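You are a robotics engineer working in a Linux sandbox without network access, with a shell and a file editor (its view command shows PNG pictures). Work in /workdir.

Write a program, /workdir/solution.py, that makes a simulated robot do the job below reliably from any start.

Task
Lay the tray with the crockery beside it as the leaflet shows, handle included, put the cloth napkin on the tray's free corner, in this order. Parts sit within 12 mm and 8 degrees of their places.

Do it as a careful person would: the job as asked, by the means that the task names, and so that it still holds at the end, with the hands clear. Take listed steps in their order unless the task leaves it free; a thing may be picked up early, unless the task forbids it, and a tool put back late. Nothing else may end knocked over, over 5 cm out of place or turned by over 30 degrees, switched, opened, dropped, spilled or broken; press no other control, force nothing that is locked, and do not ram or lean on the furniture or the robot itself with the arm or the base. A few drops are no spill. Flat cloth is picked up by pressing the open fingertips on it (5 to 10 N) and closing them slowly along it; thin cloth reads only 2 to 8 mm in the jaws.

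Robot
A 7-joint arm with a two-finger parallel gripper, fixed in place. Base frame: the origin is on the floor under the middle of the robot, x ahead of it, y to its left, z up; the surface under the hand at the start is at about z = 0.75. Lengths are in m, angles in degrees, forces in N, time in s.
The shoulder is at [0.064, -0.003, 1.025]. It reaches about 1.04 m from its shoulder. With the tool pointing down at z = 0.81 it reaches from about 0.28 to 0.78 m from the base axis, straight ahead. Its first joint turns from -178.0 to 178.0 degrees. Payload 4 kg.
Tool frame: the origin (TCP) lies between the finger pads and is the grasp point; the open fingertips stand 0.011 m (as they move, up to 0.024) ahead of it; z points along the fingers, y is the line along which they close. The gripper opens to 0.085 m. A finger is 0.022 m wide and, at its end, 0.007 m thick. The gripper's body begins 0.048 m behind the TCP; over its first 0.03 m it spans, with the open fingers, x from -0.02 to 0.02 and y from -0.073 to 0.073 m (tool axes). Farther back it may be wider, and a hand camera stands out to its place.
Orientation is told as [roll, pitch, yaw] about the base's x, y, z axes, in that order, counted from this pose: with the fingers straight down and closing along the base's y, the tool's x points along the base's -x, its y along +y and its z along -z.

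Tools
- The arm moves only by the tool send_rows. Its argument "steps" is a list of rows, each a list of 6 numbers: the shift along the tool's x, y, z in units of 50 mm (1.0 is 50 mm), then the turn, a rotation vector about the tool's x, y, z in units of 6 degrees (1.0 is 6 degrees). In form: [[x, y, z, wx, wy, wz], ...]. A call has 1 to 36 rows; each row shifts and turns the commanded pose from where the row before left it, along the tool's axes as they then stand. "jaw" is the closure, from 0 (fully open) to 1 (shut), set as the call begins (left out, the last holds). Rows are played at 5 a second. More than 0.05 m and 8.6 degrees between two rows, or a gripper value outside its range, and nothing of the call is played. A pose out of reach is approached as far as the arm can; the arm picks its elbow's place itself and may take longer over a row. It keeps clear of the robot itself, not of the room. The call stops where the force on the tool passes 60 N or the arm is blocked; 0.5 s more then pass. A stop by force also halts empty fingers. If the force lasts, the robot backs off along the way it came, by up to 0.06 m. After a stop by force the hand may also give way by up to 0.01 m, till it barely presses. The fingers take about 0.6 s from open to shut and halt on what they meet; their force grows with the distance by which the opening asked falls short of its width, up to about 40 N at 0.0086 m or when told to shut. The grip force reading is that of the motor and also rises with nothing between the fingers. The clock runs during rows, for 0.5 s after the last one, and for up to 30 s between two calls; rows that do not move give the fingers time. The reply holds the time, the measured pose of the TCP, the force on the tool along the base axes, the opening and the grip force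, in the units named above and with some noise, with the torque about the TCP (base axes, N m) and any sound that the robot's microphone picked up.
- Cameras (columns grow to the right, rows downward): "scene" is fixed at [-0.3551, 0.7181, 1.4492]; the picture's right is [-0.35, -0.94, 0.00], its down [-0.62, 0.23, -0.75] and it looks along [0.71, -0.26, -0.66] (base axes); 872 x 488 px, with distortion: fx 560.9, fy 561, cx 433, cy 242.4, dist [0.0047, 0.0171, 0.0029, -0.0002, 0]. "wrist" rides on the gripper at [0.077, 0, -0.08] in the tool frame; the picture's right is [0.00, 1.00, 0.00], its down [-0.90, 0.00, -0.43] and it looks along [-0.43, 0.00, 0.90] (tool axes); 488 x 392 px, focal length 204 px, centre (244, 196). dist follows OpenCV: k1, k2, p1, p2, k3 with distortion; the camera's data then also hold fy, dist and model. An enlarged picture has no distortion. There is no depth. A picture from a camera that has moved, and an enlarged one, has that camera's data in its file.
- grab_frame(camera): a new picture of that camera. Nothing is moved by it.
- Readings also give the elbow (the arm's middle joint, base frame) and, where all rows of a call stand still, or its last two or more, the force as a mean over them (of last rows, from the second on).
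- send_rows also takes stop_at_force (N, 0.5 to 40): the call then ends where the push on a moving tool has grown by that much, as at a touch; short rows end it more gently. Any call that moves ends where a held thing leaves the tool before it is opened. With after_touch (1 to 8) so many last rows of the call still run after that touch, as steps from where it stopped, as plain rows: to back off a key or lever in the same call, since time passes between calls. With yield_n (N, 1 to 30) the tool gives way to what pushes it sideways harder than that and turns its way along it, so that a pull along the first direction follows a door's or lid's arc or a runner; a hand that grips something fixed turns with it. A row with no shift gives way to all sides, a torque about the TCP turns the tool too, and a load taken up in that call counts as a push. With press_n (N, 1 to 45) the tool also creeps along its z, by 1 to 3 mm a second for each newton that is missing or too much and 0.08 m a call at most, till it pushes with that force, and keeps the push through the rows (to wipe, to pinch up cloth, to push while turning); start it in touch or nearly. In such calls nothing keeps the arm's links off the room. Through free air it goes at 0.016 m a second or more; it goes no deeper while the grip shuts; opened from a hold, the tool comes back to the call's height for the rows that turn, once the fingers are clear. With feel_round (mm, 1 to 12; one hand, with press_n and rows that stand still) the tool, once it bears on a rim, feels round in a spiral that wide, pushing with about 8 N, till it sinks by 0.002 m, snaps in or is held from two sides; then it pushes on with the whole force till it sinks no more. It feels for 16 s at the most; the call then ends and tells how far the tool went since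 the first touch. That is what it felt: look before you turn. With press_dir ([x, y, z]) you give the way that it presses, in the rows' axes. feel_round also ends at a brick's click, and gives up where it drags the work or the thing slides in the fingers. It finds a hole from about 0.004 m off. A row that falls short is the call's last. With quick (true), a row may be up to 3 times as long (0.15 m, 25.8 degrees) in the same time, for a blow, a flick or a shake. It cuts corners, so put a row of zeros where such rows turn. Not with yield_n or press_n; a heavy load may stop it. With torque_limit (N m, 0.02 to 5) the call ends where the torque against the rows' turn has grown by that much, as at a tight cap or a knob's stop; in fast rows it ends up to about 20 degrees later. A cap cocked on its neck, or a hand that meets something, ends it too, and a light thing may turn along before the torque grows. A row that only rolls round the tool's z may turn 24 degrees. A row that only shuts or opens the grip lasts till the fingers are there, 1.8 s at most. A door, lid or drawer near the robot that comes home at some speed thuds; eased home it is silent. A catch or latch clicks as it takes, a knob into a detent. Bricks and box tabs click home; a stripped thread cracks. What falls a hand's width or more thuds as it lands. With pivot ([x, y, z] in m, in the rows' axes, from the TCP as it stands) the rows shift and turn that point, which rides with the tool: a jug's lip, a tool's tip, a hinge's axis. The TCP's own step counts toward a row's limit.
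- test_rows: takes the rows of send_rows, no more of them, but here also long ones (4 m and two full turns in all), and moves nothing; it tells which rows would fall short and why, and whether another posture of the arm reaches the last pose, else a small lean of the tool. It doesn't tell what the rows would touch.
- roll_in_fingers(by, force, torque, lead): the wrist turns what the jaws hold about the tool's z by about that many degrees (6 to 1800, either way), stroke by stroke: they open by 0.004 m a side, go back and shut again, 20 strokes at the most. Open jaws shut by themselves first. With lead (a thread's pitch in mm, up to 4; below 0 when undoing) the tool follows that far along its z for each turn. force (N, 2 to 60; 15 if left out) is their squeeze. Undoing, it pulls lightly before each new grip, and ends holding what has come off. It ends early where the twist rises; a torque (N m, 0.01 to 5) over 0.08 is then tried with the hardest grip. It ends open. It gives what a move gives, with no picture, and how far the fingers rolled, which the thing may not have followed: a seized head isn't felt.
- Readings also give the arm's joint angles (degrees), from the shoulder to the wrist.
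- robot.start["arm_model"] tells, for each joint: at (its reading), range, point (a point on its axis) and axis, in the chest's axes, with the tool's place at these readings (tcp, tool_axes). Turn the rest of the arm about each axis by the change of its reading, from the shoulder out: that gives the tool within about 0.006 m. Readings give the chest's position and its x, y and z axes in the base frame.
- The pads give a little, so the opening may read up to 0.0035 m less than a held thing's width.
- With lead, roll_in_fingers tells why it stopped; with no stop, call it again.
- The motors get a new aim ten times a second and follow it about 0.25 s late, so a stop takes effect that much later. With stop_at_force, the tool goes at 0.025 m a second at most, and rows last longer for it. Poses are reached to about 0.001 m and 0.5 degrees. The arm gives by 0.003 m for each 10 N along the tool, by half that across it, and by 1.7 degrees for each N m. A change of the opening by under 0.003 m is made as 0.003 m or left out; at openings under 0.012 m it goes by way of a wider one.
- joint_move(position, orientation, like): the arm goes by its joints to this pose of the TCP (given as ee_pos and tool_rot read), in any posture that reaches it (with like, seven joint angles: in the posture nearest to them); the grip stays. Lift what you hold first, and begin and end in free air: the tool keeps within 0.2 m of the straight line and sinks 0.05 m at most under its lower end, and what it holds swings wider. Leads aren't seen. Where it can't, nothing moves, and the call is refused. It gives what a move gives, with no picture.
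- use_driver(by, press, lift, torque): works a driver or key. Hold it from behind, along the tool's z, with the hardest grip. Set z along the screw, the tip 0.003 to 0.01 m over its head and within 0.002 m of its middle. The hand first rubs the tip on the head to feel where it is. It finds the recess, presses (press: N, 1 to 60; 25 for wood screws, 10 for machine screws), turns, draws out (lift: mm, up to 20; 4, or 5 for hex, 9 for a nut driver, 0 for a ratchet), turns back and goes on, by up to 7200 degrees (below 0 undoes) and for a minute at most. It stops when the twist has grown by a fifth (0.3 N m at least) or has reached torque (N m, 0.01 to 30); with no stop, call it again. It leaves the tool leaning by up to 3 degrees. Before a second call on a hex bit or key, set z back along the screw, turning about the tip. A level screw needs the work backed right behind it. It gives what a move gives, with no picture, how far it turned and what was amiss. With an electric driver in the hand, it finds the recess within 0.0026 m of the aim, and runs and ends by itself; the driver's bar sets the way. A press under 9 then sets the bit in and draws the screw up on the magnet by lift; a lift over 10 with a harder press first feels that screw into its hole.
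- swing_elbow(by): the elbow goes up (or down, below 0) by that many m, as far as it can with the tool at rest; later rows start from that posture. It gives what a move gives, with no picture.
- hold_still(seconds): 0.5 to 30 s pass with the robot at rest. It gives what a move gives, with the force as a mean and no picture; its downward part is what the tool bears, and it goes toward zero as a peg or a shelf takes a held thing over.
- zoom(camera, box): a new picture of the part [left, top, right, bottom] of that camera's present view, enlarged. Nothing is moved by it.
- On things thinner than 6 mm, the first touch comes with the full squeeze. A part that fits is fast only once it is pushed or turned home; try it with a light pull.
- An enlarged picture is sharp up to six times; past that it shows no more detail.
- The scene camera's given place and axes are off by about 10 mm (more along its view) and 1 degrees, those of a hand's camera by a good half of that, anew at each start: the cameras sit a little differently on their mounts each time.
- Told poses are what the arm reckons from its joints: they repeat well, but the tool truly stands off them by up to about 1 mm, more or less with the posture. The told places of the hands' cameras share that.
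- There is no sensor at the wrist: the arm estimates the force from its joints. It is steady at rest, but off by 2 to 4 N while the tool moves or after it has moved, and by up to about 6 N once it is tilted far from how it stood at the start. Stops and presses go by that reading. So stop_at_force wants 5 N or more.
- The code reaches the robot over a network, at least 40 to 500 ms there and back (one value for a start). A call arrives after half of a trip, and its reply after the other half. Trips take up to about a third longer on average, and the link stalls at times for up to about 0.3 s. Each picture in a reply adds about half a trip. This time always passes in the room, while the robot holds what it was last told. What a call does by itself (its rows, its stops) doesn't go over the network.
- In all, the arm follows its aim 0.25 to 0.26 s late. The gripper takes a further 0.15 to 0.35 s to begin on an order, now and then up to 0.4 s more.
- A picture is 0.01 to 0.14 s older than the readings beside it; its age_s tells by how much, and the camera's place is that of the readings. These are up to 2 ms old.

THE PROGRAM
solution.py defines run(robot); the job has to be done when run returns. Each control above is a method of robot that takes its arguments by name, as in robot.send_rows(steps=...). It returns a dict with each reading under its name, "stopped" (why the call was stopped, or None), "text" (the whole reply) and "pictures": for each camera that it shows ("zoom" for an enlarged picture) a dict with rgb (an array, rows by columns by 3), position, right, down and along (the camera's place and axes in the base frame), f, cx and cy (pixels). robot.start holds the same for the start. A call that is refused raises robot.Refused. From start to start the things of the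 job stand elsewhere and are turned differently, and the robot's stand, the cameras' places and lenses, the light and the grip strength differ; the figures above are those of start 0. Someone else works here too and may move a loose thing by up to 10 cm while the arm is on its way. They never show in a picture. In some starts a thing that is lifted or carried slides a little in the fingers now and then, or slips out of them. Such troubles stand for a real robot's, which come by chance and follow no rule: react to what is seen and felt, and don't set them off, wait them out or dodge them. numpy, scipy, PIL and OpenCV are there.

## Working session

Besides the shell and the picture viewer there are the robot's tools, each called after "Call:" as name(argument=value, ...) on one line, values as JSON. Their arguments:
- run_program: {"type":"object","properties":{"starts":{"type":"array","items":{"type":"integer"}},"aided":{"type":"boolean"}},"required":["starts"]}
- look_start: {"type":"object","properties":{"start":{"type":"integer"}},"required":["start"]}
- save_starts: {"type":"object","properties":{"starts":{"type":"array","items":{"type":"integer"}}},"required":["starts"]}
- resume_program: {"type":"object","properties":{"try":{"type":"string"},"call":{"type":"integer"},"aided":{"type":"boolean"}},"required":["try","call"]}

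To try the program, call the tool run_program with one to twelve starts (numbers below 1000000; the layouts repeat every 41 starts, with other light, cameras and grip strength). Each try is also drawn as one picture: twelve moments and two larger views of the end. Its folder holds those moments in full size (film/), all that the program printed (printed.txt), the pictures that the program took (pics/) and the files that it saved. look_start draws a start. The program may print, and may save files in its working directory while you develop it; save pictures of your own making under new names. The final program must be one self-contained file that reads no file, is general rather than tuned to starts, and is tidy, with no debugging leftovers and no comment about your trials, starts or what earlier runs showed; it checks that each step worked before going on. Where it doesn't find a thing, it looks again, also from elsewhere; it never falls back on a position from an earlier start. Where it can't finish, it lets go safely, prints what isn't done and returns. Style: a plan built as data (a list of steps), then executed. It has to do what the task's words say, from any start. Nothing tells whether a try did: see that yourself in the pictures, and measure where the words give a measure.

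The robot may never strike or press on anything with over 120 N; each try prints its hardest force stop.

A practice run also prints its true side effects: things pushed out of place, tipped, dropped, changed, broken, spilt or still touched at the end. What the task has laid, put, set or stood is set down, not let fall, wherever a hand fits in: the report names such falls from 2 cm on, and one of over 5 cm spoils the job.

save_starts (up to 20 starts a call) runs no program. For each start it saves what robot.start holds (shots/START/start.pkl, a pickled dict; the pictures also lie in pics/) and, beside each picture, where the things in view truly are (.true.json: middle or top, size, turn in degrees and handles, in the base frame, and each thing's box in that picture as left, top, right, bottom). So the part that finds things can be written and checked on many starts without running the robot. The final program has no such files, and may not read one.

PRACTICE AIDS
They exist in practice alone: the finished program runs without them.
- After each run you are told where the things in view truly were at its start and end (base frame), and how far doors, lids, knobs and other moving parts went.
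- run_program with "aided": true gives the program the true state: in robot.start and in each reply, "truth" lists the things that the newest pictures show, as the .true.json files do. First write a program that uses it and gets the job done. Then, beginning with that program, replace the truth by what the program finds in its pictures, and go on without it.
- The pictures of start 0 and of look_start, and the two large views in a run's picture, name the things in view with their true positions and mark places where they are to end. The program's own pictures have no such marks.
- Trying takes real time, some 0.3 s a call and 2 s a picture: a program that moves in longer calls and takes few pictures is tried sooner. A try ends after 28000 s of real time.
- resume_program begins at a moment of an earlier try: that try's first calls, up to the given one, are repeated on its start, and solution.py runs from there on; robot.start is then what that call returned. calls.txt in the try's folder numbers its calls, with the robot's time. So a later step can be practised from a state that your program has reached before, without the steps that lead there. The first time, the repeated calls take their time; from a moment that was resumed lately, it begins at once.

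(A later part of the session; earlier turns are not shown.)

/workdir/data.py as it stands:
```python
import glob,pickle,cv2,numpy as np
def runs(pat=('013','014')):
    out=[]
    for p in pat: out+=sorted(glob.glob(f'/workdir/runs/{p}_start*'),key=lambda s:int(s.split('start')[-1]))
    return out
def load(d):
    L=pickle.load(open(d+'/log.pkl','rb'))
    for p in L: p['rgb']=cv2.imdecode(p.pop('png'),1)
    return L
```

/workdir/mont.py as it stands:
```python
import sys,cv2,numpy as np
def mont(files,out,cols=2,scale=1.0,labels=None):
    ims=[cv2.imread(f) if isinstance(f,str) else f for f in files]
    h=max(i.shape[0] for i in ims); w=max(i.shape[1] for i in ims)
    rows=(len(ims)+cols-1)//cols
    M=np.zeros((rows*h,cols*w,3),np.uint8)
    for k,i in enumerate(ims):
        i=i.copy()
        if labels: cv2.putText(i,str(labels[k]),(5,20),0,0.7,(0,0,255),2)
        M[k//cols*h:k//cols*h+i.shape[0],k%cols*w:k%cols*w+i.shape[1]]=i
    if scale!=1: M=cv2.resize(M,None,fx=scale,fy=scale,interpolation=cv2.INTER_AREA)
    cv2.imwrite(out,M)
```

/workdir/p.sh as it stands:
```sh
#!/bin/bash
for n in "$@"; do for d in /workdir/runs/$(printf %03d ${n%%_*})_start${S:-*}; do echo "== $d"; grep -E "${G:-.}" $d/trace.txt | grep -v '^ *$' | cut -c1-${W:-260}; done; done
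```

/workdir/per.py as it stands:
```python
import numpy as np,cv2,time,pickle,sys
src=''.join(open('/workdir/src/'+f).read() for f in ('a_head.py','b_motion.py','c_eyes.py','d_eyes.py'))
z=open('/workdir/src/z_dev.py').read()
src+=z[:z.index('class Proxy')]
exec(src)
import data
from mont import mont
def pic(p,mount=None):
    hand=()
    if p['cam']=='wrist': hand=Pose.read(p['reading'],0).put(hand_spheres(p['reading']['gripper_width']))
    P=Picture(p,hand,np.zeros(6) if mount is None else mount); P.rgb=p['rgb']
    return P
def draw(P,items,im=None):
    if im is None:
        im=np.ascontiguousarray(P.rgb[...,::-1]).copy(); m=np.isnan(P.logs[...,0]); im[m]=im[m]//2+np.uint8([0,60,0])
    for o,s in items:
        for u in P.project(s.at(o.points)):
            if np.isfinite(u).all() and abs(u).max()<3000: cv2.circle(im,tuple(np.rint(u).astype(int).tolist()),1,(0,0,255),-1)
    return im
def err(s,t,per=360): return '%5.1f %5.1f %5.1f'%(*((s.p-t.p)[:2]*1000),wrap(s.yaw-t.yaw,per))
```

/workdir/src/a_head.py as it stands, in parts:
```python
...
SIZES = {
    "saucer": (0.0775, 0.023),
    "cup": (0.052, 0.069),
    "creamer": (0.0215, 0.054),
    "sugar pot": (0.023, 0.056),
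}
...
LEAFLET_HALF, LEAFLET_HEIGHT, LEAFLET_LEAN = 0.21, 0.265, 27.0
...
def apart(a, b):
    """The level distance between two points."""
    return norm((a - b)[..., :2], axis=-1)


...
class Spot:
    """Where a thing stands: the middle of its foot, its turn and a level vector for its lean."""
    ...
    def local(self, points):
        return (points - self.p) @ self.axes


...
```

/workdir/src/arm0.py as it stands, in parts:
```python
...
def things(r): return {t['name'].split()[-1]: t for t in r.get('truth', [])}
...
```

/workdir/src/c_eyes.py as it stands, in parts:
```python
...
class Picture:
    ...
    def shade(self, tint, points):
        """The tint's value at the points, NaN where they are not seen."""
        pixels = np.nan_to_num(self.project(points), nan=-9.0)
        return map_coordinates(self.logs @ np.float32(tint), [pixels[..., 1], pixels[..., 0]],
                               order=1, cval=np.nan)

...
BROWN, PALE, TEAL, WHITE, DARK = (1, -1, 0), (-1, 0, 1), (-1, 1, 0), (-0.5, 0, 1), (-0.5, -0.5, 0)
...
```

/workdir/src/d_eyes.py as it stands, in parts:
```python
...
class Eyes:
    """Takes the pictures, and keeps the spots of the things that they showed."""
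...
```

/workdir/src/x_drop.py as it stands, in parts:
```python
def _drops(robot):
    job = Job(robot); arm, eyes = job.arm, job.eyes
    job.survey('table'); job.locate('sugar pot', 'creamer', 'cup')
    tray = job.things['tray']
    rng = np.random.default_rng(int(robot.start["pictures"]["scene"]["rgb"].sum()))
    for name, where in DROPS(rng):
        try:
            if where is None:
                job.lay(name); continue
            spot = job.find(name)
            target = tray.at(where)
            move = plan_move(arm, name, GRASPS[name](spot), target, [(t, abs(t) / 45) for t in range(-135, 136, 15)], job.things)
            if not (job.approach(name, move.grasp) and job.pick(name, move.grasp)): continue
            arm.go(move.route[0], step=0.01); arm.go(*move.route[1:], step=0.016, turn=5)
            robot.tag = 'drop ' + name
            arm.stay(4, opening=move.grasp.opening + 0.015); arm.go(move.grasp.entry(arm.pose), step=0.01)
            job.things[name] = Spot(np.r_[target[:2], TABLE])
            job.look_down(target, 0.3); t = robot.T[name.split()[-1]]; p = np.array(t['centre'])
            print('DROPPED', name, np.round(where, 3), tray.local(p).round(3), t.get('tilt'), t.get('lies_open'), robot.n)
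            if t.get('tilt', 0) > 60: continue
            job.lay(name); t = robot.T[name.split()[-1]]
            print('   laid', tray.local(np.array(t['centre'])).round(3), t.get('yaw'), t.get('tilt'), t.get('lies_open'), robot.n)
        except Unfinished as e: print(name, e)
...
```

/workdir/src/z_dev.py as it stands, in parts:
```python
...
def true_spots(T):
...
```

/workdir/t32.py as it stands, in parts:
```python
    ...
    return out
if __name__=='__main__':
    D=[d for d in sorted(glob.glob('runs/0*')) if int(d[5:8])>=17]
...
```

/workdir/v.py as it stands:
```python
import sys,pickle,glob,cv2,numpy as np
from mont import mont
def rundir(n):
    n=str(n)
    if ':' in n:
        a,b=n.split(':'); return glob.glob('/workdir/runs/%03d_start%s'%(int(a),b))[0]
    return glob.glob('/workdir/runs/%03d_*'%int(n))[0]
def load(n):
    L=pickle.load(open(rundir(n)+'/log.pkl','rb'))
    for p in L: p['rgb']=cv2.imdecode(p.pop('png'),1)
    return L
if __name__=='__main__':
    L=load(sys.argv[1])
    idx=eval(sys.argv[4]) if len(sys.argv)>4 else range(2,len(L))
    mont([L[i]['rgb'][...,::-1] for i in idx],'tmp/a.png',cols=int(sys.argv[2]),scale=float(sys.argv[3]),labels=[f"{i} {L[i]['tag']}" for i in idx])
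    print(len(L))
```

Call:
run_program(starts=[14,40,11,5], aided=true)

```text
start 14: the program ran to its end; ended at 434 s after 275 calls; force stops 0; side effects: none; picture: runs/022_start14/film.png
truly, at the start (base frame, m): saucer middle [0.744, 0.294, 0.761], turned -25.0 degrees; coffee cup middle [0.349, 0.636, 0.784], turned 53.0 degrees; steel creamer middle [0.219, 0.573, 0.777], turned -24.0 degrees; small sugar pot middle [0.594, 0.161, 0.778], turned -31.0 degrees; cloth napkin middle [0.473, 0.322, 0.752], its own corners [[0.395, 0.33, 0.751], [0.401, 0.316, 0.753], [0.403, 0.322, 0.753], [0.4, 0.325, 0.755]], 28% lying open; tray's free corner top [0.591, 0.402, 0.754], turned -44.0 degrees
truly, at the end (base frame, m): saucer middle [0.545, 0.525, 0.765], turned 58.0 degrees; coffee cup middle [0.546, 0.513, 0.796], turned -75.0 degrees; steel creamer middle [0.558, 0.425, 0.774], turned -62.0 degrees; small sugar pot middle [0.691, 0.424, 0.782], turned -44.0 degrees; cloth napkin middle [0.596, 0.401, 0.773], its own corners [[0.613, 0.371, 0.754], [0.598, 0.354, 0.755], [0.596, 0.351, 0.757], [0.588, 0.351, 0.758]], 17% lying open; tray's free corner top [0.588, 0.391, 0.754], turned -57.0 degrees; wooden tray middle [0.572, 0.478, 0.757], turned -57.0 degrees; leaflet middle [0.696, 0.674, 0.883], turned -47.0 degrees
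DROPPED saucer [0.148 0.002 0.016] [0.16  0.001 0.024] 23 None 32
   laid [-0.061 -0.001  0.015] 72.0 0 None 83
DROPPED cup [-0.073 -0.019  0.026] [-0.07   0.002  0.047] 5 None 98
   laid [-0.048 -0.006  0.046] -62.0 0 None 125
DROPPED creamer [ 0.04  -0.095  0.012] [ 0.049 -0.047  0.025] 92 None 141
DROPPED sugar pot [ 0.136 -0.02   0.012] [ 0.253 -0.205  0.028] 0 None 157
   laid [0.105 0.067 0.032] -32.0 0 None 183
DROPPED napkin [ 0.082 -0.117  0.004] [ 0.08  -0.121  0.018] None 0.19 204
   laid [ 0.086 -0.031  0.023] None None 0.17 275

start 40: the program ran to its end; ended at 475 s after 284 calls; force stops 0; side effects: none; picture: runs/022_start40/film.png
truly, at the start (base frame, m): saucer middle [0.583, 0.356, 0.761], turned -37.0 degrees; coffee cup middle [0.242, 0.781, 0.784], turned 144.0 degrees; steel creamer middle [0.147, 0.686, 0.777], turned -32.0 degrees; small sugar pot middle [0.449, 0.287, 0.778], turned -37.0 degrees; cloth napkin middle [0.367, 0.428, 0.752], its own corners [[0.289, 0.436, 0.751], [0.295, 0.422, 0.753], [0.297, 0.428, 0.753], [0.294, 0.431, 0.755]], 28% lying open; tray's free corner top [0.485, 0.508, 0.754], turned -44.0 degrees; wooden tray middle [0.449, 0.589, 0.757], turned -44.0 degrees
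truly, at the end (base frame, m): saucer middle [0.392, 0.636, 0.765], turned -20.0 degrees; coffee cup middle [0.396, 0.624, 0.796], turned -54.0 degrees; steel creamer middle [0.524, 0.631, 0.781], turned -33.0 degrees; small sugar pot middle [0.536, 0.577, 0.776], turned 55.0 degrees; cloth napkin middle [0.486, 0.504, 0.764], its own corners [[0.42, 0.522, 0.756], [0.431, 0.512, 0.756], [0.444, 0.524, 0.765], [0.416, 0.507, 0.755]], 20% lying open; tray's free corner top [0.487, 0.531, 0.754], turned -33.0 degrees; wooden tray middle [0.437, 0.604, 0.757], turned -33.0 degrees; leaflet middle [0.688, 0.732, 0.883], turned -51.0 degrees
DROPPED saucer [0.13  0.009 0.016] [0.128 0.005 0.023] 13 None 32
   laid [-0.058  0.002  0.015] -30.0 0 None 59
DROPPED cup [-0.083  0.014  0.026] [-0.084  0.006  0.049] 5 None 74
   laid [-0.047 -0.002  0.046] -65.0 0 None 157
DROPPED creamer [ 0.04  -0.094  0.012] [-0.126 -0.141  0.027] 0 None 173
   laid [0.055 0.072 0.031] -44.0 0 None 193
DROPPED sugar pot [ 0.133 -0.02   0.012] [ 0.091 -0.011  0.026] 87 None 209
DROPPED napkin [ 0.093 -0.09   0.004] [ 0.09  -0.075  0.015] None 0.21 230
   laid [ 0.083 -0.035  0.014] None None 0.2 284

start 11: the program ran to its end; ended at 397 s after 295 calls; force stops 0; side effects: none; picture: runs/022_start11/film.png
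truly, at the start (base frame, m): saucer middle [0.578, 0.387, 0.761], turned -41.0 degrees; coffee cup middle [0.256, 0.774, 0.784], turned 2.0 degrees; steel creamer middle [0.136, 0.711, 0.777], turned -70.0 degrees; small sugar pot middle [0.447, 0.29, 0.778], turned -37.0 degrees; cloth napkin middle [0.367, 0.428, 0.752], its own corners [[0.289, 0.436, 0.751], [0.295, 0.422, 0.753], [0.297, 0.428, 0.753], [0.294, 0.431, 0.755]], 28% lying open; tray's free corner top [0.485, 0.508, 0.754], turned -44.0 degrees; wooden tray middle [0.449, 0.589, 0.757], turned -44.0 degrees
truly, at the end (base frame, m): saucer middle [0.421, 0.636, 0.765], turned -39.0 degrees; coffee cup middle [0.427, 0.624, 0.796], turned -67.0 degrees; steel creamer middle [0.548, 0.596, 0.781], turned -47.0 degrees; small sugar pot middle [0.556, 0.549, 0.776], turned 52.0 degrees; cloth napkin middle [0.455, 0.476, 0.761], its own corners [[0.382, 0.5, 0.753], [0.384, 0.478, 0.752], [0.434, 0.536, 0.757], [0.432, 0.544, 0.76]], 26% lying open; tray's free corner top [0.489, 0.51, 0.754], turned -48.0 degrees; wooden tray middle [0.459, 0.593, 0.757], turned -48.0 degrees; leaflet middle [0.609, 0.796, 0.883], turned -37.0 degrees
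DROPPED saucer [0.139 0.025 0.016] [0.136 0.025 0.024] 16 None 32
   laid [-0.059  0.001  0.015] -36.0 0 None 59
DROPPED cup [-0.07   0.019  0.026] [-0.059  0.023  0.048] 5 None 74
   laid [-0.046 -0.003  0.046] -63.0 0 None 101
DROPPED creamer [ 0.04  -0.091  0.012] [ 0.041 -0.084  0.036] 19 None 117
   laid [0.056 0.069 0.031] -44.0 0 None 144
DROPPED sugar pot [ 0.135 -0.02   0.012] [ 0.092 -0.014  0.026] 87 None 160
DROPPED napkin [ 0.076 -0.069  0.004] [ 0.08  -0.079  0.013] None 0.33 181
napkin the napkin is not in its place

start 5: the program ran to its end; ended at 431 s after 296 calls; force stops 0; side effects: none; picture: runs/022_start5/film.png
truly, at the start (base frame, m): saucer middle [0.656, 0.21, 0.761], turned 138.0 degrees; coffee cup middle [0.316, 0.595, 0.784], turned -128.0 degrees; steel creamer middle [0.181, 0.54, 0.777], turned -30.0 degrees; small sugar pot middle [0.557, 0.13, 0.778], turned -28.0 degrees; cloth napkin middle [0.438, 0.287, 0.752], its own corners [[0.359, 0.295, 0.751], [0.366, 0.281, 0.753], [0.367, 0.286, 0.753], [0.365, 0.29, 0.755]], 28% lying open; tray's free corner top [0.556, 0.366, 0.754], turned -44.0 degrees; wooden tray middle [0.52, 0.448, 0.757], turned -44.0 degrees
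truly, at the end (base frame, m): saucer middle [0.484, 0.485, 0.765], turned 124.0 degrees; coffee cup middle [0.49, 0.474, 0.796], turned -66.0 degrees; steel creamer middle [0.612, 0.459, 0.781], turned -45.0 degrees; small sugar pot middle [0.657, 0.428, 0.776], turned -147.0 degrees; cloth napkin middle [0.541, 0.356, 0.766], its own corners [[0.482, 0.387, 0.755], [0.489, 0.371, 0.756], [0.487, 0.371, 0.757], [0.477, 0.354, 0.757]], 18% lying open; tray's free corner top [0.557, 0.367, 0.754], turned -44.0 degrees; wooden tray middle [0.521, 0.448, 0.757], turned -44.0 degrees; leaflet middle [0.723, 0.624, 0.883], turned -51.0 degrees
DROPPED saucer [0.1   0.    0.016] [ 0.097 -0.007  0.016] 1 None 32
   laid [-0.054  0.001  0.015] 124.0 0 None 59
DROPPED cup [-0.102 -0.016  0.026] [-0.106 -0.033  0.045] 9 None 74
   laid [-0.04  -0.003  0.046] -66.0 0 None 114
DROPPED creamer [ 0.04  -0.092  0.012] [ 0.041 -0.084  0.036] 20 None 130
   laid [0.057 0.07  0.031] -45.0 0 None 157
DROPPED sugar pot [ 0.14  -0.02   0.012] [ 0.1   -0.014  0.026] 87 None 173
DROPPED napkin [ 0.088 -0.111  0.004] [ 0.091 -0.108  0.012] None 0.21 195
napkin the napkin is not in its place
```

```bash
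cd /workdir && for s in 14 40 11 5; do S=$s W=170 G="true (tray|corner)" ./p.sh 22 | grep -v corner; done; S=11 W=170 G="^[A-Z ]|STOP" ./p.sh 22 | grep -v -E "^WATCH|^MEASURE ok|true corner" | sed -E 's/ tray \[.*//' | tail -60
```

```text
== /workdir/runs/022_start14
     true tray [0.556, 0.483, 0.757] -> [0.55, 0.486, 0.757] yaw -44.0 -> -45.0 tilt 0 @ carry saucer
     true tray [0.55, 0.485, 0.757] -> [0.548, 0.483, 0.757] yaw -45.0 -> -46.0 tilt 0 @ pick napkin
     true tray [0.548, 0.483, 0.757] -> [0.551, 0.483, 0.757] yaw -46.0 -> -47.0 tilt 0 @ pick napkin
     true tray [0.551, 0.483, 0.757] -> [0.563, 0.482, 0.757] yaw -47.0 -> -53.0 tilt 0 @ pick napkin
     true tray [0.563, 0.482, 0.757] -> [0.573, 0.478, 0.757] yaw -53.0 -> -57.0 tilt 0 @ carry napkin
== /workdir/runs/022_start40
     true tray [0.449, 0.589, 0.757] -> [0.451, 0.595, 0.757] yaw -44.0 -> -42.0 tilt 0 @ pick napkin
     true tray [0.451, 0.597, 0.757] -> [0.452, 0.601, 0.757] yaw -41.0 -> -40.0 tilt 0 @ pick napkin
     true tray [0.452, 0.601, 0.757] -> [0.452, 0.606, 0.757] yaw -40.0 -> -38.0 tilt 0 @ pick napkin
     true tray [0.452, 0.606, 0.757] -> [0.437, 0.607, 0.757] yaw -38.0 -> -33.0 tilt 0 @ carry napkin
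     true tray [0.438, 0.607, 0.757] -> [0.437, 0.604, 0.757] yaw -33.0 -> -33.0 tilt 0 @ let_go napkin
== /workdir/runs/022_start11
     true tray [0.45, 0.59, 0.757] -> [0.455, 0.595, 0.757] yaw -44.0 -> -44.0 tilt 0 @ pick napkin
     true tray [0.455, 0.592, 0.757] -> [0.459, 0.593, 0.757] yaw -47.0 -> -48.0 tilt 0 @ pick napkin
== /workdir/runs/022_start5
     true pot [0.55, 0.55, 0.776] -> [0.552, 0.552, 0.776] yaw 43.0 -> 45.0 tilt 87 @ find napkin
FIND napkin [0.4475, 0.4678, 0.754] -77.3 err 11.9 mm 2.8 deg off 56.9 mm 0.0 deg
     true pot [0.553, 0.553, 0.776] -> [0.555, 0.554, 0.776] yaw 45.0 -> 49.0 tilt 87 @ approach napkin
     true pot [0.555, 0.554, 0.776] -> [0.557, 0.556, 0.776] yaw 49.0 -> 60.0 tilt 87 @ approach napkin
STILL_THERE ('napkin', np.False_)
     true pot [0.557, 0.556, 0.776] -> [0.555, 0.554, 0.776] yaw 61.0 -> 50.0 tilt 87 @ find napkin
     true pot [0.555, 0.554, 0.776] -> [0.544, 0.546, 0.776] yaw 50.0 -> 42.0 tilt 87 @ find napkin
FIND napkin [0.4472, 0.4678, 0.754] -77.3 err 12.2 mm 2.8 deg off 57.1 mm 0.0 deg
     true pot [0.545, 0.546, 0.776] -> [0.547, 0.548, 0.776] yaw 42.0 -> 42.0 tilt 87 @ approach napkin
     true pot [0.547, 0.548, 0.776] -> [0.549, 0.55, 0.776] yaw 42.0 -> 43.0 tilt 87 @ approach napkin
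STILL_THERE ('napkin', np.False_)
     true pot [0.551, 0.551, 0.776] -> [0.554, 0.553, 0.776] yaw 44.0 -> 47.0 tilt 87 @ find napkin
FIND napkin [0.4475, 0.4675, 0.754] -77.5 err 12.1 mm 2.5 deg off 57.1 mm 0.0 deg
     true pot [0.554, 0.554, 0.776] -> [0.556, 0.555, 0.776] yaw 48.0 -> 54.0 tilt 87 @ approach napkin
     true pot [0.556, 0.555, 0.776] -> [0.558, 0.556, 0.776] yaw 54.0 -> 69.0 tilt 87 @ approach napkin
STILL_THERE ('napkin', np.False_)
     true pot [0.558, 0.556, 0.776] -> [0.554, 0.553, 0.776] yaw 70.0 -> 46.0 tilt 87 @ find napkin
     true pot [0.554, 0.553, 0.776] -> [0.543, 0.545, 0.776] yaw 46.0 -> 41.0 tilt 87 @ find napkin
FIND napkin [0.4476, 0.4675, 0.754] -77.7 err 12.1 mm 2.4 deg off 57.1 mm 0.0 deg
STILL_THERE ('napkin', np.True_)
244 pick napkin t=329 n=2 [0.4294, 0.4649, 0.7744] F [0.7, 2.3, 2.7] w 0.0603 g 0.4 q [49, 53, -5, 73, 6, 51, 45] STOP stopped in row 2: the held thing left the tool; the
     true napkin [0.455, 0.476, 0.761] -> [0.452, 0.476, 0.761] yaw None -> None tilt None @ pick napkin
     true napkin [0.452, 0.476, 0.761] -> [0.448, 0.475, 0.761] yaw None -> None tilt None @ pick napkin
     true creamer [0.545, 0.599, 0.781] -> [0.545, 0.596, 0.781] yaw -46.0 -> -46.0 tilt 0 @ let_go napkin
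     true pot [0.542, 0.543, 0.776] -> [0.541, 0.54, 0.776] yaw 41.0 -> 40.0 tilt 87 @ let_go napkin
     true napkin [0.445, 0.475, 0.762] -> [0.443, 0.473, 0.762] yaw None -> None tilt None @ let_go napkin
     true napkin [0.444, 0.474, 0.761] -> [0.447, 0.474, 0.761] yaw None -> None tilt None @ let_go napkin
     true napkin [0.447, 0.474, 0.761] -> [0.451, 0.474, 0.761] yaw None -> None tilt None @ let_go napkin
     true napkin [0.451, 0.474, 0.761] -> [0.454, 0.475, 0.761] yaw None -> None tilt None @ let_go napkin
PICK ('napkin', False, 'lean', [0.0, 0.0, 0.0], 'cost 15.0')
     true pot [0.548, 0.545, 0.776] -> [0.55, 0.547, 0.776] yaw 43.0 -> 45.0 tilt 87 @ find napkin
FIND napkin [0.4494, 0.4669, 0.754] -72.9 err 9.4 mm -2.7 deg off 56.2 mm 0.0 deg
     true pot [0.551, 0.547, 0.776] -> [0.553, 0.549, 0.776] yaw 46.0 -> 57.0 tilt 87 @ approach napkin
     true pot [0.553, 0.549, 0.776] -> [0.554, 0.55, 0.776] yaw 57.0 -> 82.0 tilt 87 @ approach napkin
STILL_THERE ('napkin', False)
     true pot [0.555, 0.55, 0.776] -> [0.55, 0.547, 0.776] yaw 84.0 -> 45.0 tilt 87 @ find napkin
     true pot [0.55, 0.547, 0.776] -> [0.541, 0.54, 0.776] yaw 45.0 -> 40.0 tilt 87 @ find napkin
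FIND napkin [0.4567, 0.4641, 0.754] 93.7 err 11.3 mm -16.1 deg off 53.7 mm 0.0 deg
     true pot [0.541, 0.54, 0.776] -> [0.543, 0.542, 0.776] yaw 40.0 -> 40.0 tilt 87 @ approach napkin
STILL_THERE ('napkin', np.True_)
271 pick napkin t=362 n=7 [0.435, 0.463, 0.773] F [1.8, -1.1, 4.2] w 0.0752 g 0.3 q [48, 54, -5, 72, 5, 53, 39] STOP stopped in row 7: the force on the tool changed by as
     true napkin [0.452, 0.475, 0.76] -> [0.443, 0.474, 0.762] yaw None -> None tilt None @ pick napkin
     true saucer [0.416, 0.633, 0.765] -> [0.42, 0.636, 0.765] yaw -38.0 -> -39.0 tilt 0 @ pick napkin
     true cup [0.423, 0.622, 0.796] -> [0.427, 0.624, 0.796] yaw -66.0 -> -67.0 tilt 0 @ pick napkin
     true creamer [0.545, 0.596, 0.781] -> [0.548, 0.597, 0.781] yaw -46.0 -> -47.0 tilt 0 @ pick napkin
     true
     true pot [0.549, 0.544, 0.776] -> [0.554, 0.547, 0.776] yaw 40.0 -> 46.0 tilt 87 @ let_go napkin
     true pot [0.554, 0.547, 0.776] -> [0.555, 0.548, 0.776] yaw 46.0 -> 50.0 tilt 87 @ let_go napkin
     true pot [0.555, 0.548, 0.776] -> [0.557, 0.549, 0.776] yaw 50.0 -> 59.0 tilt 87 @ let_go napkin
     true napkin [0.446, 0.475, 0.761] -> [0.45, 0.475, 0.761] yaw None -> None tilt None @ let_go napkin
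     true pot [0.557, 0.549, 0.776] -> [0.558, 0.55, 0.776] yaw 59.0 -> 83.0 tilt 87 @ let_go napkin
     true napkin [0.45, 0.475, 0.761] -> [0.455, 0.476, 0.76] yaw None -> None tilt None @ let_go napkin
     true pot [0.558, 0.55, 0.776] -> [0.546, 0.542, 0.776] yaw 83.0 -> 39.0 tilt 87 @ let_go napkin
PICK ('napkin', False, 'lean', [0.0, 0.0, 0.0], 'cost 16.1')
     true pot [0.546, 0.542, 0.776] -> [0.543, 0.539, 0.776] yaw 39.0 -> 39.0 tilt 87 @ find napkin
     true pot [0.543, 0.539, 0.776] -> [0.545, 0.541, 0.776] yaw 39.0 -> 39.0 tilt 87 @ find napkin
FIND napkin [0.4512, 0.4699, 0.754] 113.9 err 7.2 mm 0.7 deg off 52.8 mm 0.0 deg
STILL_THERE ('napkin', False)
     true pot [0.552, 0.546, 0.776] -> [0.555, 0.548, 0.776] yaw 42.0 -> 49.0 tilt 87 @ find napkin
FIND napkin [0.4514, 0.4694, 0.754] 114.1 err 7.6 mm 0.9 deg off 53.1 mm 0.0 deg
```

```bash
cd /workdir && python3 - <<'E'
import v
from mont import mont
ims=[];labs=[]
for s in (14,40,11,5):
    L=v.load('22:%d'%s)
    idx=[i for i,p in enumerate(L) if p['zoom'] and p['tag']=='find napkin'][1:]
    idx=idx[:4]+idx[-1:] if len(idx)>5 else idx+idx[-1:]*(5-len(idx))
    for i in idx: ims.append(L[i]['rgb'][...,::-1]); labs.append('%d #%d call %d'%(s,i,L[i]['call']))
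mont(ims,'tmp/a.png',cols=5,scale=0.7,labels=labs)
E
```

```text
(no output)
```

View /workdir/tmp/a.png

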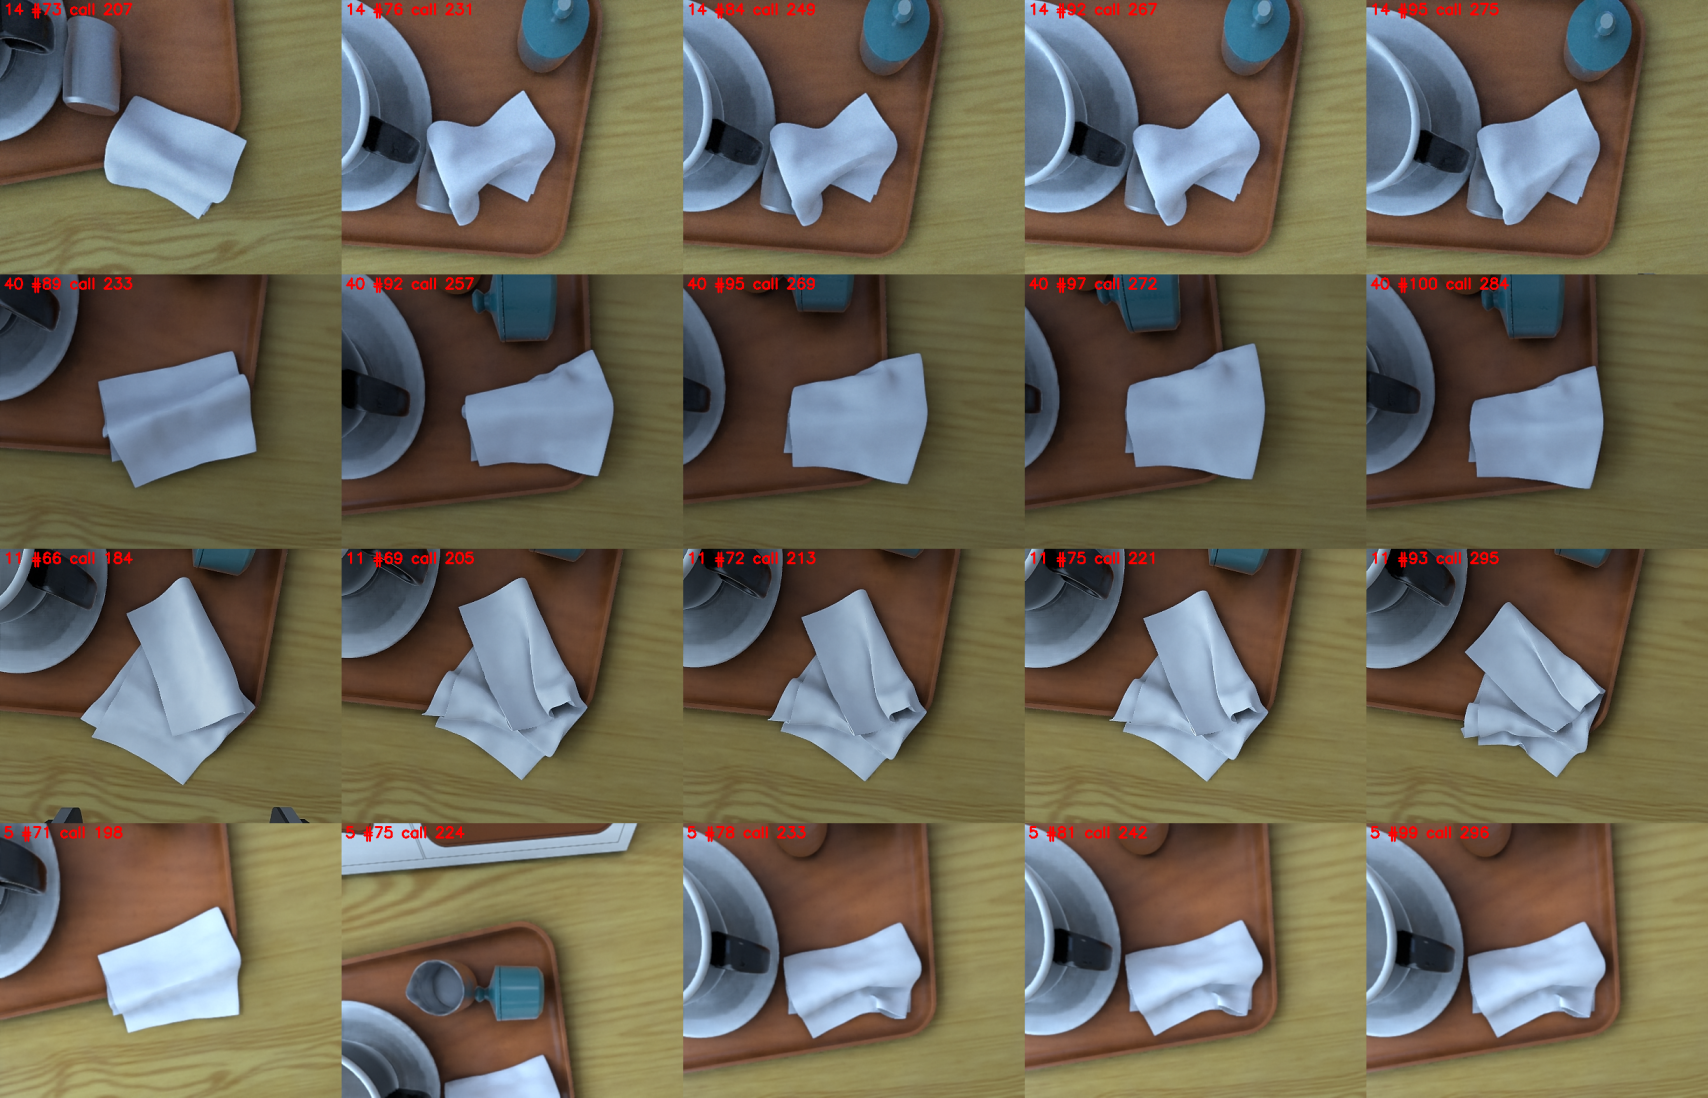

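```bash
cd /workdir && S=5 W=170 G="." ./p.sh 22 | grep -v -E "^WATCH|^MEASURE ok|true (corner|pot)" | sed -E 's/ tray \[.*//; s/ q \[[^]]*\]//' | awk '/^19[6-9] /{f=1} f' | grep -v -E "^[0-9]+ find" | sed -n 28,62p; echo; S=40 W=170 G="." ./p.sh 22 | grep -v -E "^WATCH|^MEASURE ok|true (corner|pot)" | sed -E 's/ tray \[.*//; s/ q \[[^]]*\]//' | awk '/^25[5-7] /{f=1} f' | grep -v -E "^[0-9]+ find" | head -30
```

```text
217 let_go napkin t=325 n=3 [0.5586, 0.3657, 0.7704] F [1.9, 1.1, 4.2] w 0.0785 g 0.6  
218 let_go napkin t=326 n=3 [0.5589, 0.3661, 0.8] F [1.6, 1.0, -0.1] w 0.0785 g 0.1  
CARRY ('napkin', np.True_, 'turn 1', 'lift 0.079')
FIND napkin [0.648, 0.4143, 0.754] -142.1 err 121.8 mm -14.8 deg off 101.5 mm 0.0 deg
226 approach napkin t=339 n=12 [0.6314, 0.4017, 0.8917] F [3.3, 1.9, -0.2] w 0.0454 g 0.0  
227 approach napkin t=340 n=5 [0.6318, 0.4031, 0.8171] F [1.2, 3.3, 10.6] w 0.0461 g 2.8  
FIND napkin [0.5395, 0.3566, 0.754] -38.2 err 1.7 mm -0.9 deg off 21.4 mm 0.0 deg
   TEST would fall short: row 2, 3, 4, 5, 6, 7, 8 (row 2: joint 7 at its end (1 is at the shoulder); short by 0.017 m and 26.0 degrees; another posture of the
236 approach napkin t=353 n=12 [0.5397, 0.3577, 0.8907] F [2.4, 0.7, 0.5] w 0.0396 g 0.1  
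237 approach napkin t=355 n=5 [0.5395, 0.3564, 0.8087] F [3.1, 1.9, 1.1] w 0.0396 g 0.3  
STILL_THERE ('napkin', np.False_)
FIND napkin [0.539, 0.3564, 0.754] -38.8 err 2.0 mm -1.4 deg off 21.8 mm 0.0 deg
   TEST would fall short: row 2, 3, 4, 5, 6, 7, 8 (row 2: joint 7 at its end (1 is at the shoulder); short by 0.017 m and 26.0 degrees; another posture of the
245 approach napkin t=365 n=12 [0.5397, 0.3566, 0.8902] F [1.9, 2.7, 0.4] w 0.0396 g 0.0  
246 approach napkin t=367 n=5 [0.5395, 0.3564, 0.8101] F [1.9, 2.0, 0.5] w 0.0396 g 0.0  
STILL_THERE ('napkin', np.False_)
FIND napkin [0.5389, 0.3568, 0.754] -39.1 err 2.2 mm -1.7 deg off 21.8 mm 0.0 deg
   TEST would fall short: row 2, 3, 4, 5, 6, 7, 8 (row 2: joint 7 at its end (1 is at the shoulder); short by 0.017 m and 26.0 degrees; another posture of the
254 approach napkin t=377 n=12 [0.5389, 0.3565, 0.8894] F [2.1, 1.2, 2.6] w 0.0403 g 0.0  
255 approach napkin t=379 n=5 [0.5385, 0.3571, 0.8087] F [1.6, 1.0, 1.0] w 0.0403 g 0.1  
STILL_THERE ('napkin', np.False_)
FIND napkin [0.5393, 0.3567, 0.754] -38.2 err 1.8 mm -0.9 deg off 21.4 mm 0.0 deg
   TEST would fall short: row 2, 3, 4, 5, 6, 7, 8 (row 2: joint 7 at its end (1 is at the shoulder); short by 0.016 m and 26.0 degrees; another posture of the
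263 approach napkin t=388 n=12 [0.5387, 0.3564, 0.8899] F [0.8, 1.3, 0.5] w 0.0396 g 0.0  
264 approach napkin t=390 n=5 [0.5387, 0.3575, 0.8104] F [0.5, 0.8, 1.3] w 0.04 g 0.0  
STILL_THERE ('napkin', np.False_)
FIND napkin [0.5395, 0.3566, 0.754] -38.3 err 1.6 mm -1.0 deg off 21.4 mm 0.0 deg
   TEST would fall short: row 2, 3, 4, 5, 6, 7, 8 (row 2: joint 7 at its end (1 is at the shoulder); short by 0.017 m and 26.0 degrees; another posture of the
272 approach napkin t=400 n=12 [0.5392, 0.3567, 0.8913] F [1.6, 1.2, 1.6] w 0.0396 g 0.1  
273 approach napkin t=402 n=5 [0.5394, 0.357, 0.8087] F [0.9, 1.8, 1.5] w 0.0396 g 0.0  
STILL_THERE ('napkin', np.False_)
FIND napkin [0.5395, 0.3567, 0.754] -38.1 err 1.6 mm -0.8 deg off 21.3 mm 0.0 deg
   TEST would fall short: row 2, 3, 4, 5, 6, 7, 8 (row 2: joint 7 at its end (1 is at the shoulder); short by 0.017 m and 26.0 degrees; another posture of the
281 approach napkin t=411 n=12 [0.5387, 0.3576, 0.8888] F [1.1, 0.5, 0.4] w 0.0403 g 0.1  
282 approach napkin t=413 n=4 [0.5403, 0.3556, 0.8091] F [2.1, 1.7, -0.3] w 0.0403 g 0.2  

FIND napkin [0.4729, 0.5182, 0.754] 147.4 err 28.4 mm 13.1 deg off 19.1 mm 0.0 deg
259 approach napkin t=434 n=12 [0.4727, 0.5185, 0.8905] F [0.4, -0.2, -1.3] w 0.0403 g 0.0  
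260 approach napkin t=436 n=5 [0.4734, 0.518, 0.8098] F [-0.3, -1.0, 1.3] w 0.0403 g 0.1  
STILL_THERE ('napkin', np.True_)
262 approach napkin t=439 n=7 [0.4741, 0.5201, 0.7796] F [1.6, -0.4, 5.1] w 0.0412 g 1.5  
     true napkin [0.499, 0.507, 0.769] -> [0.498, 0.509, 0.763] yaw None -> None tilt None @ approach napkin
263 approach napkin t=440 n=3 [0.4733, 0.5198, 0.7798] F [1.7, -0.6, 6.1] w 0.0409 g 1.1  
264 approach napkin t=442 n=7 [0.4869, 0.5063, 0.7805] F [0.3, 0.2, 4.7] w 0.0409 g 1.2  
     true napkin [0.498, 0.509, 0.763] -> [0.509, 0.494, 0.765] yaw None -> None tilt None @ approach napkin
265 approach napkin t=444 n=4 [0.4868, 0.5045, 0.8069] F [-0.7, -0.6, -0.7] w 0.0403 g 0.1  
SLIDE 
MEASURE FAILED
FIND napkin [0.5122, 0.4915, 0.754] 131.2 err 3.5 mm -9.3 deg off 28.5 mm 0.0 deg
274 approach napkin t=458 n=14 [0.4979, 0.5086, 0.8908] F [0.3, -0.3, -0.9] w 0.0403 g 0.0  
275 approach napkin t=460 n=5 [0.4977, 0.5076, 0.8095] F [-0.1, 0.7, -0.1] w 0.0403 g 0.0  
STILL_THERE ('napkin', np.True_)
277 approach napkin t=463 n=7 [0.4985, 0.5091, 0.7793] F [0.8, 0.7, 4.8] w 0.0409 g 0.6  
278 approach napkin t=464 n=3 [0.4985, 0.5091, 0.7792] F [0.9, 0.6, 4.8] w 0.0409 g 1.0  
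279 approach napkin t=467 n=10 [0.4735, 0.5207, 0.7788] F [2.4, -1.0, 5.8] w 0.0409 g 1.1  
     true napkin [0.509, 0.494, 0.765] -> [0.486, 0.504, 0.763] yaw None -> None tilt None @ approach napkin
280 approach napkin t=468 n=3 [0.4707, 0.5204, 0.805] F [-1.3, 0.4, -0.1] w 0.0403 g 0.0  
SLIDE 
FIND napkin [0.4882, 0.5029, 0.754] 134.2 err 2.5 mm -7.0 deg off 3.4 mm 0.0 deg
real 1063 s
```

```bash
cd /workdir && for s in 14 40; do S=$s W=190 G="^[A-Z ]|STOP" ./p.sh 22 | grep -v -E "^WATCH|^MEASURE ok|true (corner|pot|napkin)|STILL_THERE.*True|force on the tool ch" | sed -E 's/ tray \[.*//; s/ q \[[^]]*\]//; s/np\.//g' | awk '/@ drop saucer/{f=1} /FIND creamer/{if(f)exit} f' | cut -c1-135; done
```

```text
     true saucer [0.664, 0.38, 0.81] -> [0.672, 0.372, 0.774] yaw -25.0 -> -16.0 tilt 23 @ drop saucer
MEASURE FAILED
LOOK_ROUND saucer [0.6683, 0.3759, 0.7645] -44.2 err 5.4 mm -0.0 deg lean [-16.0, 16.0, 0.0]
FIND saucer [0.6683, 0.3759, 0.7645] -44.2 err 5.4 mm -0.0 deg off 212.4 mm 0.0 deg
PICK ('saucer', True, 'lean', [34.0, 25.0, 0.0], 'cost 1.0')
     true saucer [0.673, 0.372, 0.775] -> [0.661, 0.375, 0.808] yaw -16.0 -> -20.0 tilt 20 @ carry saucer
     true
     true saucer [0.661, 0.375, 0.808] -> [0.517, 0.52, 0.812] yaw -20.0 -> 70.0 tilt 19 @ carry saucer
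     true saucer [0.517, 0.52, 0.812] -> [0.518, 0.524, 0.767] yaw 70.0 -> 72.0 tilt 3 @ set_down saucer
     true saucer [0.518, 0.524, 0.767] -> [0.518, 0.523, 0.766] yaw 72.0 -> 72.0 tilt 0 @ let_go saucer
CARRY ('saucer', True_, 'turn 99', 'lift 0.045')
FIND saucer [0.5177, 0.5236, 0.754] -44.6 err 0.7 mm -0.0 deg off 8.2 mm 0.0 deg
LOOK_ROUND saucer [0.5175, 0.5234, 0.754] -44.6 err 0.6 mm -0.0 deg lean [0.0, 0.0, 0.0]
PICK ('saucer', True, 'lean', [-28.0, 48.0, 0.0], 'cost 0.0')
     true saucer [0.518, 0.524, 0.767] -> [0.52, 0.521, 0.806] yaw 72.0 -> 72.0 tilt 14 @ carry saucer
     true saucer [0.52, 0.521, 0.806] -> [0.512, 0.524, 0.809] yaw 72.0 -> 72.0 tilt 13 @ carry saucer
     true saucer [0.512, 0.524, 0.809] -> [0.511, 0.526, 0.769] yaw 72.0 -> 73.0 tilt 5 @ set_down saucer
     true saucer [0.511, 0.526, 0.769] -> [0.512, 0.525, 0.766] yaw 73.0 -> 73.0 tilt 1 @ let_go saucer
CARRY ('saucer', True_, 'turn 0', 'lift 0.058')
FIND saucer [0.5111, 0.5248, 0.754] -44.6 err 0.9 mm -0.0 deg off 1.6 mm 0.0 deg
FIND cup [0.3393, 0.6245, 0.75] 52.4 err 1.0 mm -0.6 deg off 198.6 mm -117.0 deg
PICK ('cup', True, 'lean', [5.0, 6.0, 0.0], 'cost 0.0')
     true cup [0.349, 0.636, 0.784] -> [0.348, 0.636, 0.822] yaw 53.0 -> 53.0 tilt 0 @ pick cup
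     true saucer [0.512, 0.525, 0.765] -> [0.515, 0.523, 0.765] yaw 72.0 -> 72.0 tilt 0 @ pick cup
     true cup [0.348, 0.636, 0.822] -> [0.5, 0.535, 0.811] yaw 53.0 -> 57.0 tilt 2 @ pick cup
     true cup [0.5, 0.535, 0.811] -> [0.508, 0.533, 0.797] yaw 57.0 -> 48.0 tilt 5 @ drop cup
FIND cup [0.4996, 0.5226, 0.761] 47.0 err 1.4 mm -1.0 deg off 11.7 mm -111.6 deg
LOOK_ROUND cup [0.4949, 0.5216, 0.7632] 47.0 err 3.5 mm -1.0 deg lean [-5.0, -1.0, 0.0]
PICK ('cup', True, 'lean', [-5.0, 7.0, 0.0], 'cost 0.3')
     true cup [0.507, 0.533, 0.797] -> [0.504, 0.533, 0.823] yaw 49.0 -> 49.0 tilt 1 @ carry cup
     true cup [0.504, 0.533, 0.823] -> [0.518, 0.512, 0.824] yaw 49.0 -> -62.0 tilt 1 @ carry cup
     true cup [0.518, 0.512, 0.824] -> [0.518, 0.512, 0.796] yaw -62.0 -> -63.0 tilt 1 @ set_down cup
CARRY ('cup', True_, 'turn -111', 'lift 0.024')
FIND cup [0.5103, 0.5253, 0.761] -62.5 err 1.0 mm -0.5 deg off 0.9 mm -2.1 deg
     true saucer [0.554, 0.502, 0.81] -> [0.546, 0.502, 0.773] yaw -36.0 -> -31.0 tilt 13 @ drop saucer
FIND saucer [0.5477, 0.4985, 0.754] -44.0 err 3.9 mm -0.0 deg off 189.0 mm 0.0 deg
LOOK_ROUND saucer [0.5475, 0.4982, 0.7631] -44.0 err 4.1 mm -0.0 deg lean [9.0, -9.0, 0.0]
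PICK ('saucer', True, 'lean', [-20.0, 39.0, 0.0], 'cost 0.0')
     true saucer [0.545, 0.503, 0.774] -> [0.549, 0.497, 0.803] yaw -30.0 -> -30.0 tilt 14 @ carry saucer
     true saucer [0.549, 0.497, 0.803] -> [0.41, 0.628, 0.81] yaw -30.0 -> -30.0 tilt 13 @ carry saucer
     true saucer [0.41, 0.628, 0.81] -> [0.41, 0.63, 0.768] yaw -30.0 -> -30.0 tilt 4 @ set_down saucer
     true saucer [0.41, 0.63, 0.768] -> [0.41, 0.629, 0.765] yaw -30.0 -> -30.0 tilt 0 @ let_go saucer
CARRY ('saucer', True_, 'turn -2', 'lift 0.032')
FIND saucer [0.41, 0.6274, 0.754] -44.0 err 1.6 mm -0.0 deg off 1.1 mm 0.0 deg
FIND cup [0.2539, 0.7706, 0.75] 144.0 err 1.8 mm -0.0 deg off 211.9 mm 152.0 deg
     true cup [0.242, 0.781, 0.784] -> [0.244, 0.782, 0.785] yaw 144.0 -> 141.0 tilt 1 @ pick cup
PICK ('cup', True, 'lean', [6.0, 11.0, 0.0], 'cost 0.6')
     true cup [0.244, 0.782, 0.785] -> [0.245, 0.781, 0.824] yaw 141.0 -> 142.0 tilt 1 @ pick cup
     true cup [0.245, 0.781, 0.824] -> [0.391, 0.666, 0.823] yaw 142.0 -> 141.0 tilt 1 @ pick cup
     true cup [0.391, 0.666, 0.823] -> [0.394, 0.65, 0.799] yaw 141.0 -> 145.0 tilt 5 @ drop cup
MEASURE FAILED
MEASURE FAILED
LOOK_ROUND cup None
MEASURE FAILED
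MEASURE FAILED
LOOK_ROUND cup None
MEASURE FAILED
LOOK_ROUND cup [0.4049, 0.6434, 0.764] 144.5 err 2.0 mm -0.5 deg lean [-1.0, 4.0, 0.0]
FIND cup [0.4049, 0.6434, 0.764] 144.5 err 2.0 mm -0.5 deg off 16.8 mm 151.5 deg
     true cup [0.394, 0.65, 0.799] -> [0.396, 0.649, 0.799] yaw 145.0 -> 142.0 tilt 5 @ pick cup
PICK ('cup', True, 'lean', [12.0, 1.0, 0.0], 'cost 0.6')
     true cup [0.396, 0.649, 0.799] -> [0.394, 0.651, 0.824] yaw 142.0 -> 142.0 tilt 2 @ carry cup
     true cup [0.394, 0.651, 0.824] -> [0.579, 0.489, 0.814] yaw 142.0 -> -143.0 tilt 5 @ carry cup
     true cup [0.579, 0.489, 0.814] -> [0.409, 0.621, 0.814] yaw -143.0 -> -114.0 tilt 9 @ carry cup
     true cup [0.409, 0.621, 0.814] -> [0.407, 0.62, 0.797] yaw -114.0 -> -114.0 tilt 9 @ set_down cup
     true cup [0.406, 0.62, 0.797] -> [0.409, 0.624, 0.796] yaw -114.0 -> -114.0 tilt 3 @ let_go cup
CARRY ('cup', True_, 'turn 106', 'lift 0.026')
FIND cup [0.4136, 0.6347, 0.761] -113.5 err 2.8 mm 0.5 deg off 8.2 mm 49.5 deg
LOOK_ROUND cup [0.4134, 0.6346, 0.761] -113.0 err 3.0 mm 1.0 deg lean [0.0, 0.0, 0.0]
PICK ('cup', True, 'lean', [8.0, 1.0, 0.0], 'cost 0.4')
     true cup [0.408, 0.622, 0.796] -> [0.407, 0.622, 0.823] yaw -116.0 -> -116.0 tilt 4 @ carry cup
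     true cup [0.407, 0.622, 0.823] -> [0.414, 0.616, 0.824] yaw -116.0 -> -67.0 tilt 3 @ carry cup
     true cup [0.414, 0.616, 0.824] -> [0.416, 0.616, 0.796] yaw -67.0 -> -67.0 tilt 4 @ set_down cup
     true cup [0.416, 0.616, 0.796] -> [0.415, 0.618, 0.796] yaw -67.0 -> -65.0 tilt 0 @ let_go cup
CARRY ('cup', True_, 'turn 49', 'lift 0.027')
FIND cup [0.4081, 0.6297, 0.761] -65.0 err 1.6 mm 0.0 deg off 3.0 mm 1.0 deg
```

```bash
cd /workdir && cat > t34.py <<'E'
from per import *
import glob,os
def cloth(e, picture, near):
    cell=0.002
    x, y = np.mgrid[-75:76, -75:76] * cell
    grid = near + np.dstack([x, y, np.full_like(x, 0.006)])
    pale = picture.shade(PALE, grid)
    mask = pale > np.nanpercentile(pale, 20) + THR
    x, y, _ = np.moveaxis(e.things["leaflet"].local(grid), -1, 0)
    mask &= ~((y > -0.005) & (np.abs(x) < LEAFLET_HALF + 0.01+ y))
    for name in SIZES.keys() & e.things.keys():
        (radius, height), foot = SIZES[name], e.things[name].p
        for z in foot[2] + np.linspace(0, height, 4):
            level = grid + (picture.place - grid) * (z - grid[0, 0, 2]) / (picture.place[2] - grid[0, 0, 2])
            mask &= apart(level, foot) > radius + 0.003
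    mask = cv2.morphologyEx(np.uint8(mask), cv2.MORPH_OPEN, np.ones((7, 7), np.uint8))
    count, labels = cv2.connectedComponents(mask)
    patches = [grid[labels == k] for k in range(1, count)]
    patches = [p for p in patches if 0.0025 < len(p) * cell ** 2 < 0.025]
    if not patches: return None,mask
    patch = min(patches, key=lambda p: apart(p.mean(axis=0), near))
    (cx, cy), size, yaw = cv2.minAreaRect(np.float32(patch[:, :2]))
    return (patch.mean(axis=0), np.array([cx,cy,0]), size, yaw, len(patch)*cell**2),mask
THR=float(sys.argv[1]) if len(sys.argv)>1 else 0.5
if __name__=='__main__':
  res={}; ims=[];labs=[]
  for d in sorted(glob.glob('runs/0*')):
    if int(d[5:8])<16 or int(d[5:8]) in (18,19) or not os.path.exists(d+'/log.pkl'): continue
    L=pickle.load(open(d+'/log.pkl','rb')); last={}
    for i,p in enumerate(L):
        if 'napkin' not in p['tag'] or 'napkin' not in p['truth'] or p['cam']!='wrist' or 'napkin' not in (p['things'] or {}): continue
        t=p['truth']['napkin']; c=np.array(t['centre'])
        e=Eyes(None,None); e.things={k:Spot(*v) for k,v in p['things'].items()}; T=true_spots(p['truth'])
        for n in SIZES:
            if n in T and n in e.things: e.things[n]=T[n]
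        kind='zoom' if p['zoom'] else 'wide' if p['tag'].startswith('find') else 'entry'
        near=e.things['napkin'].p
        if apart(near,c)>0.1: continue
        key=(kind,tuple(t['centre']))
        if key in last: continue
        last[key]=1
        p['rgb']=cv2.imdecode(p['png'],1); P=pic(p,p['seat'])
        if kind=='wide' and apart(P.place,c)>0.12: continue
        r,mask=cloth(e,P,near)
        flat=0.255<t['lies_open']<0.29
        er=(999,999) if r is None else (apart(r[0],c)*1000,apart(r[1],c)*1000)
        res.setdefault((kind,flat),[]).append(er)
        if er[0]>(8 if kind!='entry' else 15):
            print(d[5:],i,kind,t['lies_open'],np.round(er),None if r is None else np.round(r[2],3)); ims+=[p['rgb'][...,::-1],np.dstack([mask*255]*3).repeat(2,0).repeat(2,1)]; labs+=[d[5:]+' %d'%i,'']
  for k,v in res.items(): v=np.array(v); print(k,len(v),'median',np.median(v,0).round(1),'p90',np.percentile(v,90,axis=0).round(1),'max',v.max(0).round(1))
  if ims: mont(ims[:24],'tmp/a.png',cols=6,scale=0.6,labels=labs[:24])
E
python3 t34.py 0.5
```

```text
017_start1 11 wide 0.28 [41. 34.] [0.044 0.113]
022_start11 65 wide 0.33 [9. 8.] [0.151 0.135]
022_start11 66 zoom 0.33 [10.  8.] [0.15  0.132]
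022_start14 75 wide 0.15 [16. 17.] [0.098 0.08 ]
022_start14 76 zoom 0.15 [17. 20.] [0.098 0.076]
022_start14 77 entry 0.15 [23. 21.] [0.06  0.074]
022_start14 93 entry 0.17 [22. 26.] [0.082 0.078]
022_start14 94 wide 0.17 [11.  5.] [0.093 0.105]
022_start14 95 zoom 0.17 [11.  6.] [0.094 0.102]
022_start40 91 wide 0.18 [ 9. 15.] [0.097 0.13 ]
022_start40 92 zoom 0.18 [ 9. 15.] [0.097 0.13 ]
022_start40 94 wide 0.2 [10.  7.] [0.108 0.124]
022_start40 95 zoom 0.2 [10.  6.] [0.107 0.124]
022_start40 99 wide 0.2 [9. 3.] [0.102 0.119]
022_start40 100 zoom 0.2 [9. 3.] [0.1   0.119]
022_start5 75 zoom 0.18 [21. 25.] [0.044 0.116]
('wide', True) 25 median [1.3 1.5] p90 [2.5 7.8] max [40.5 34.3]
('zoom', True) 25 median [1.1 1.4] p90 [2.  5.1] max [ 3.  10.5]
('entry', True) 18 median [2.9 1.6] p90 [10.7 12.1] max [11.2 13.3]
('wide', False) 19 median [4.9 4.1] p90 [10.5  9. ] max [16.2 17. ]
('zoom', False) 18 median [5.9 4.1] p90 [12.6 16.2] max [20.8 25.2]
('entry', False) 15 median [4.8 6.7] p90 [19.  19.2] max [22.8 26. ]
```

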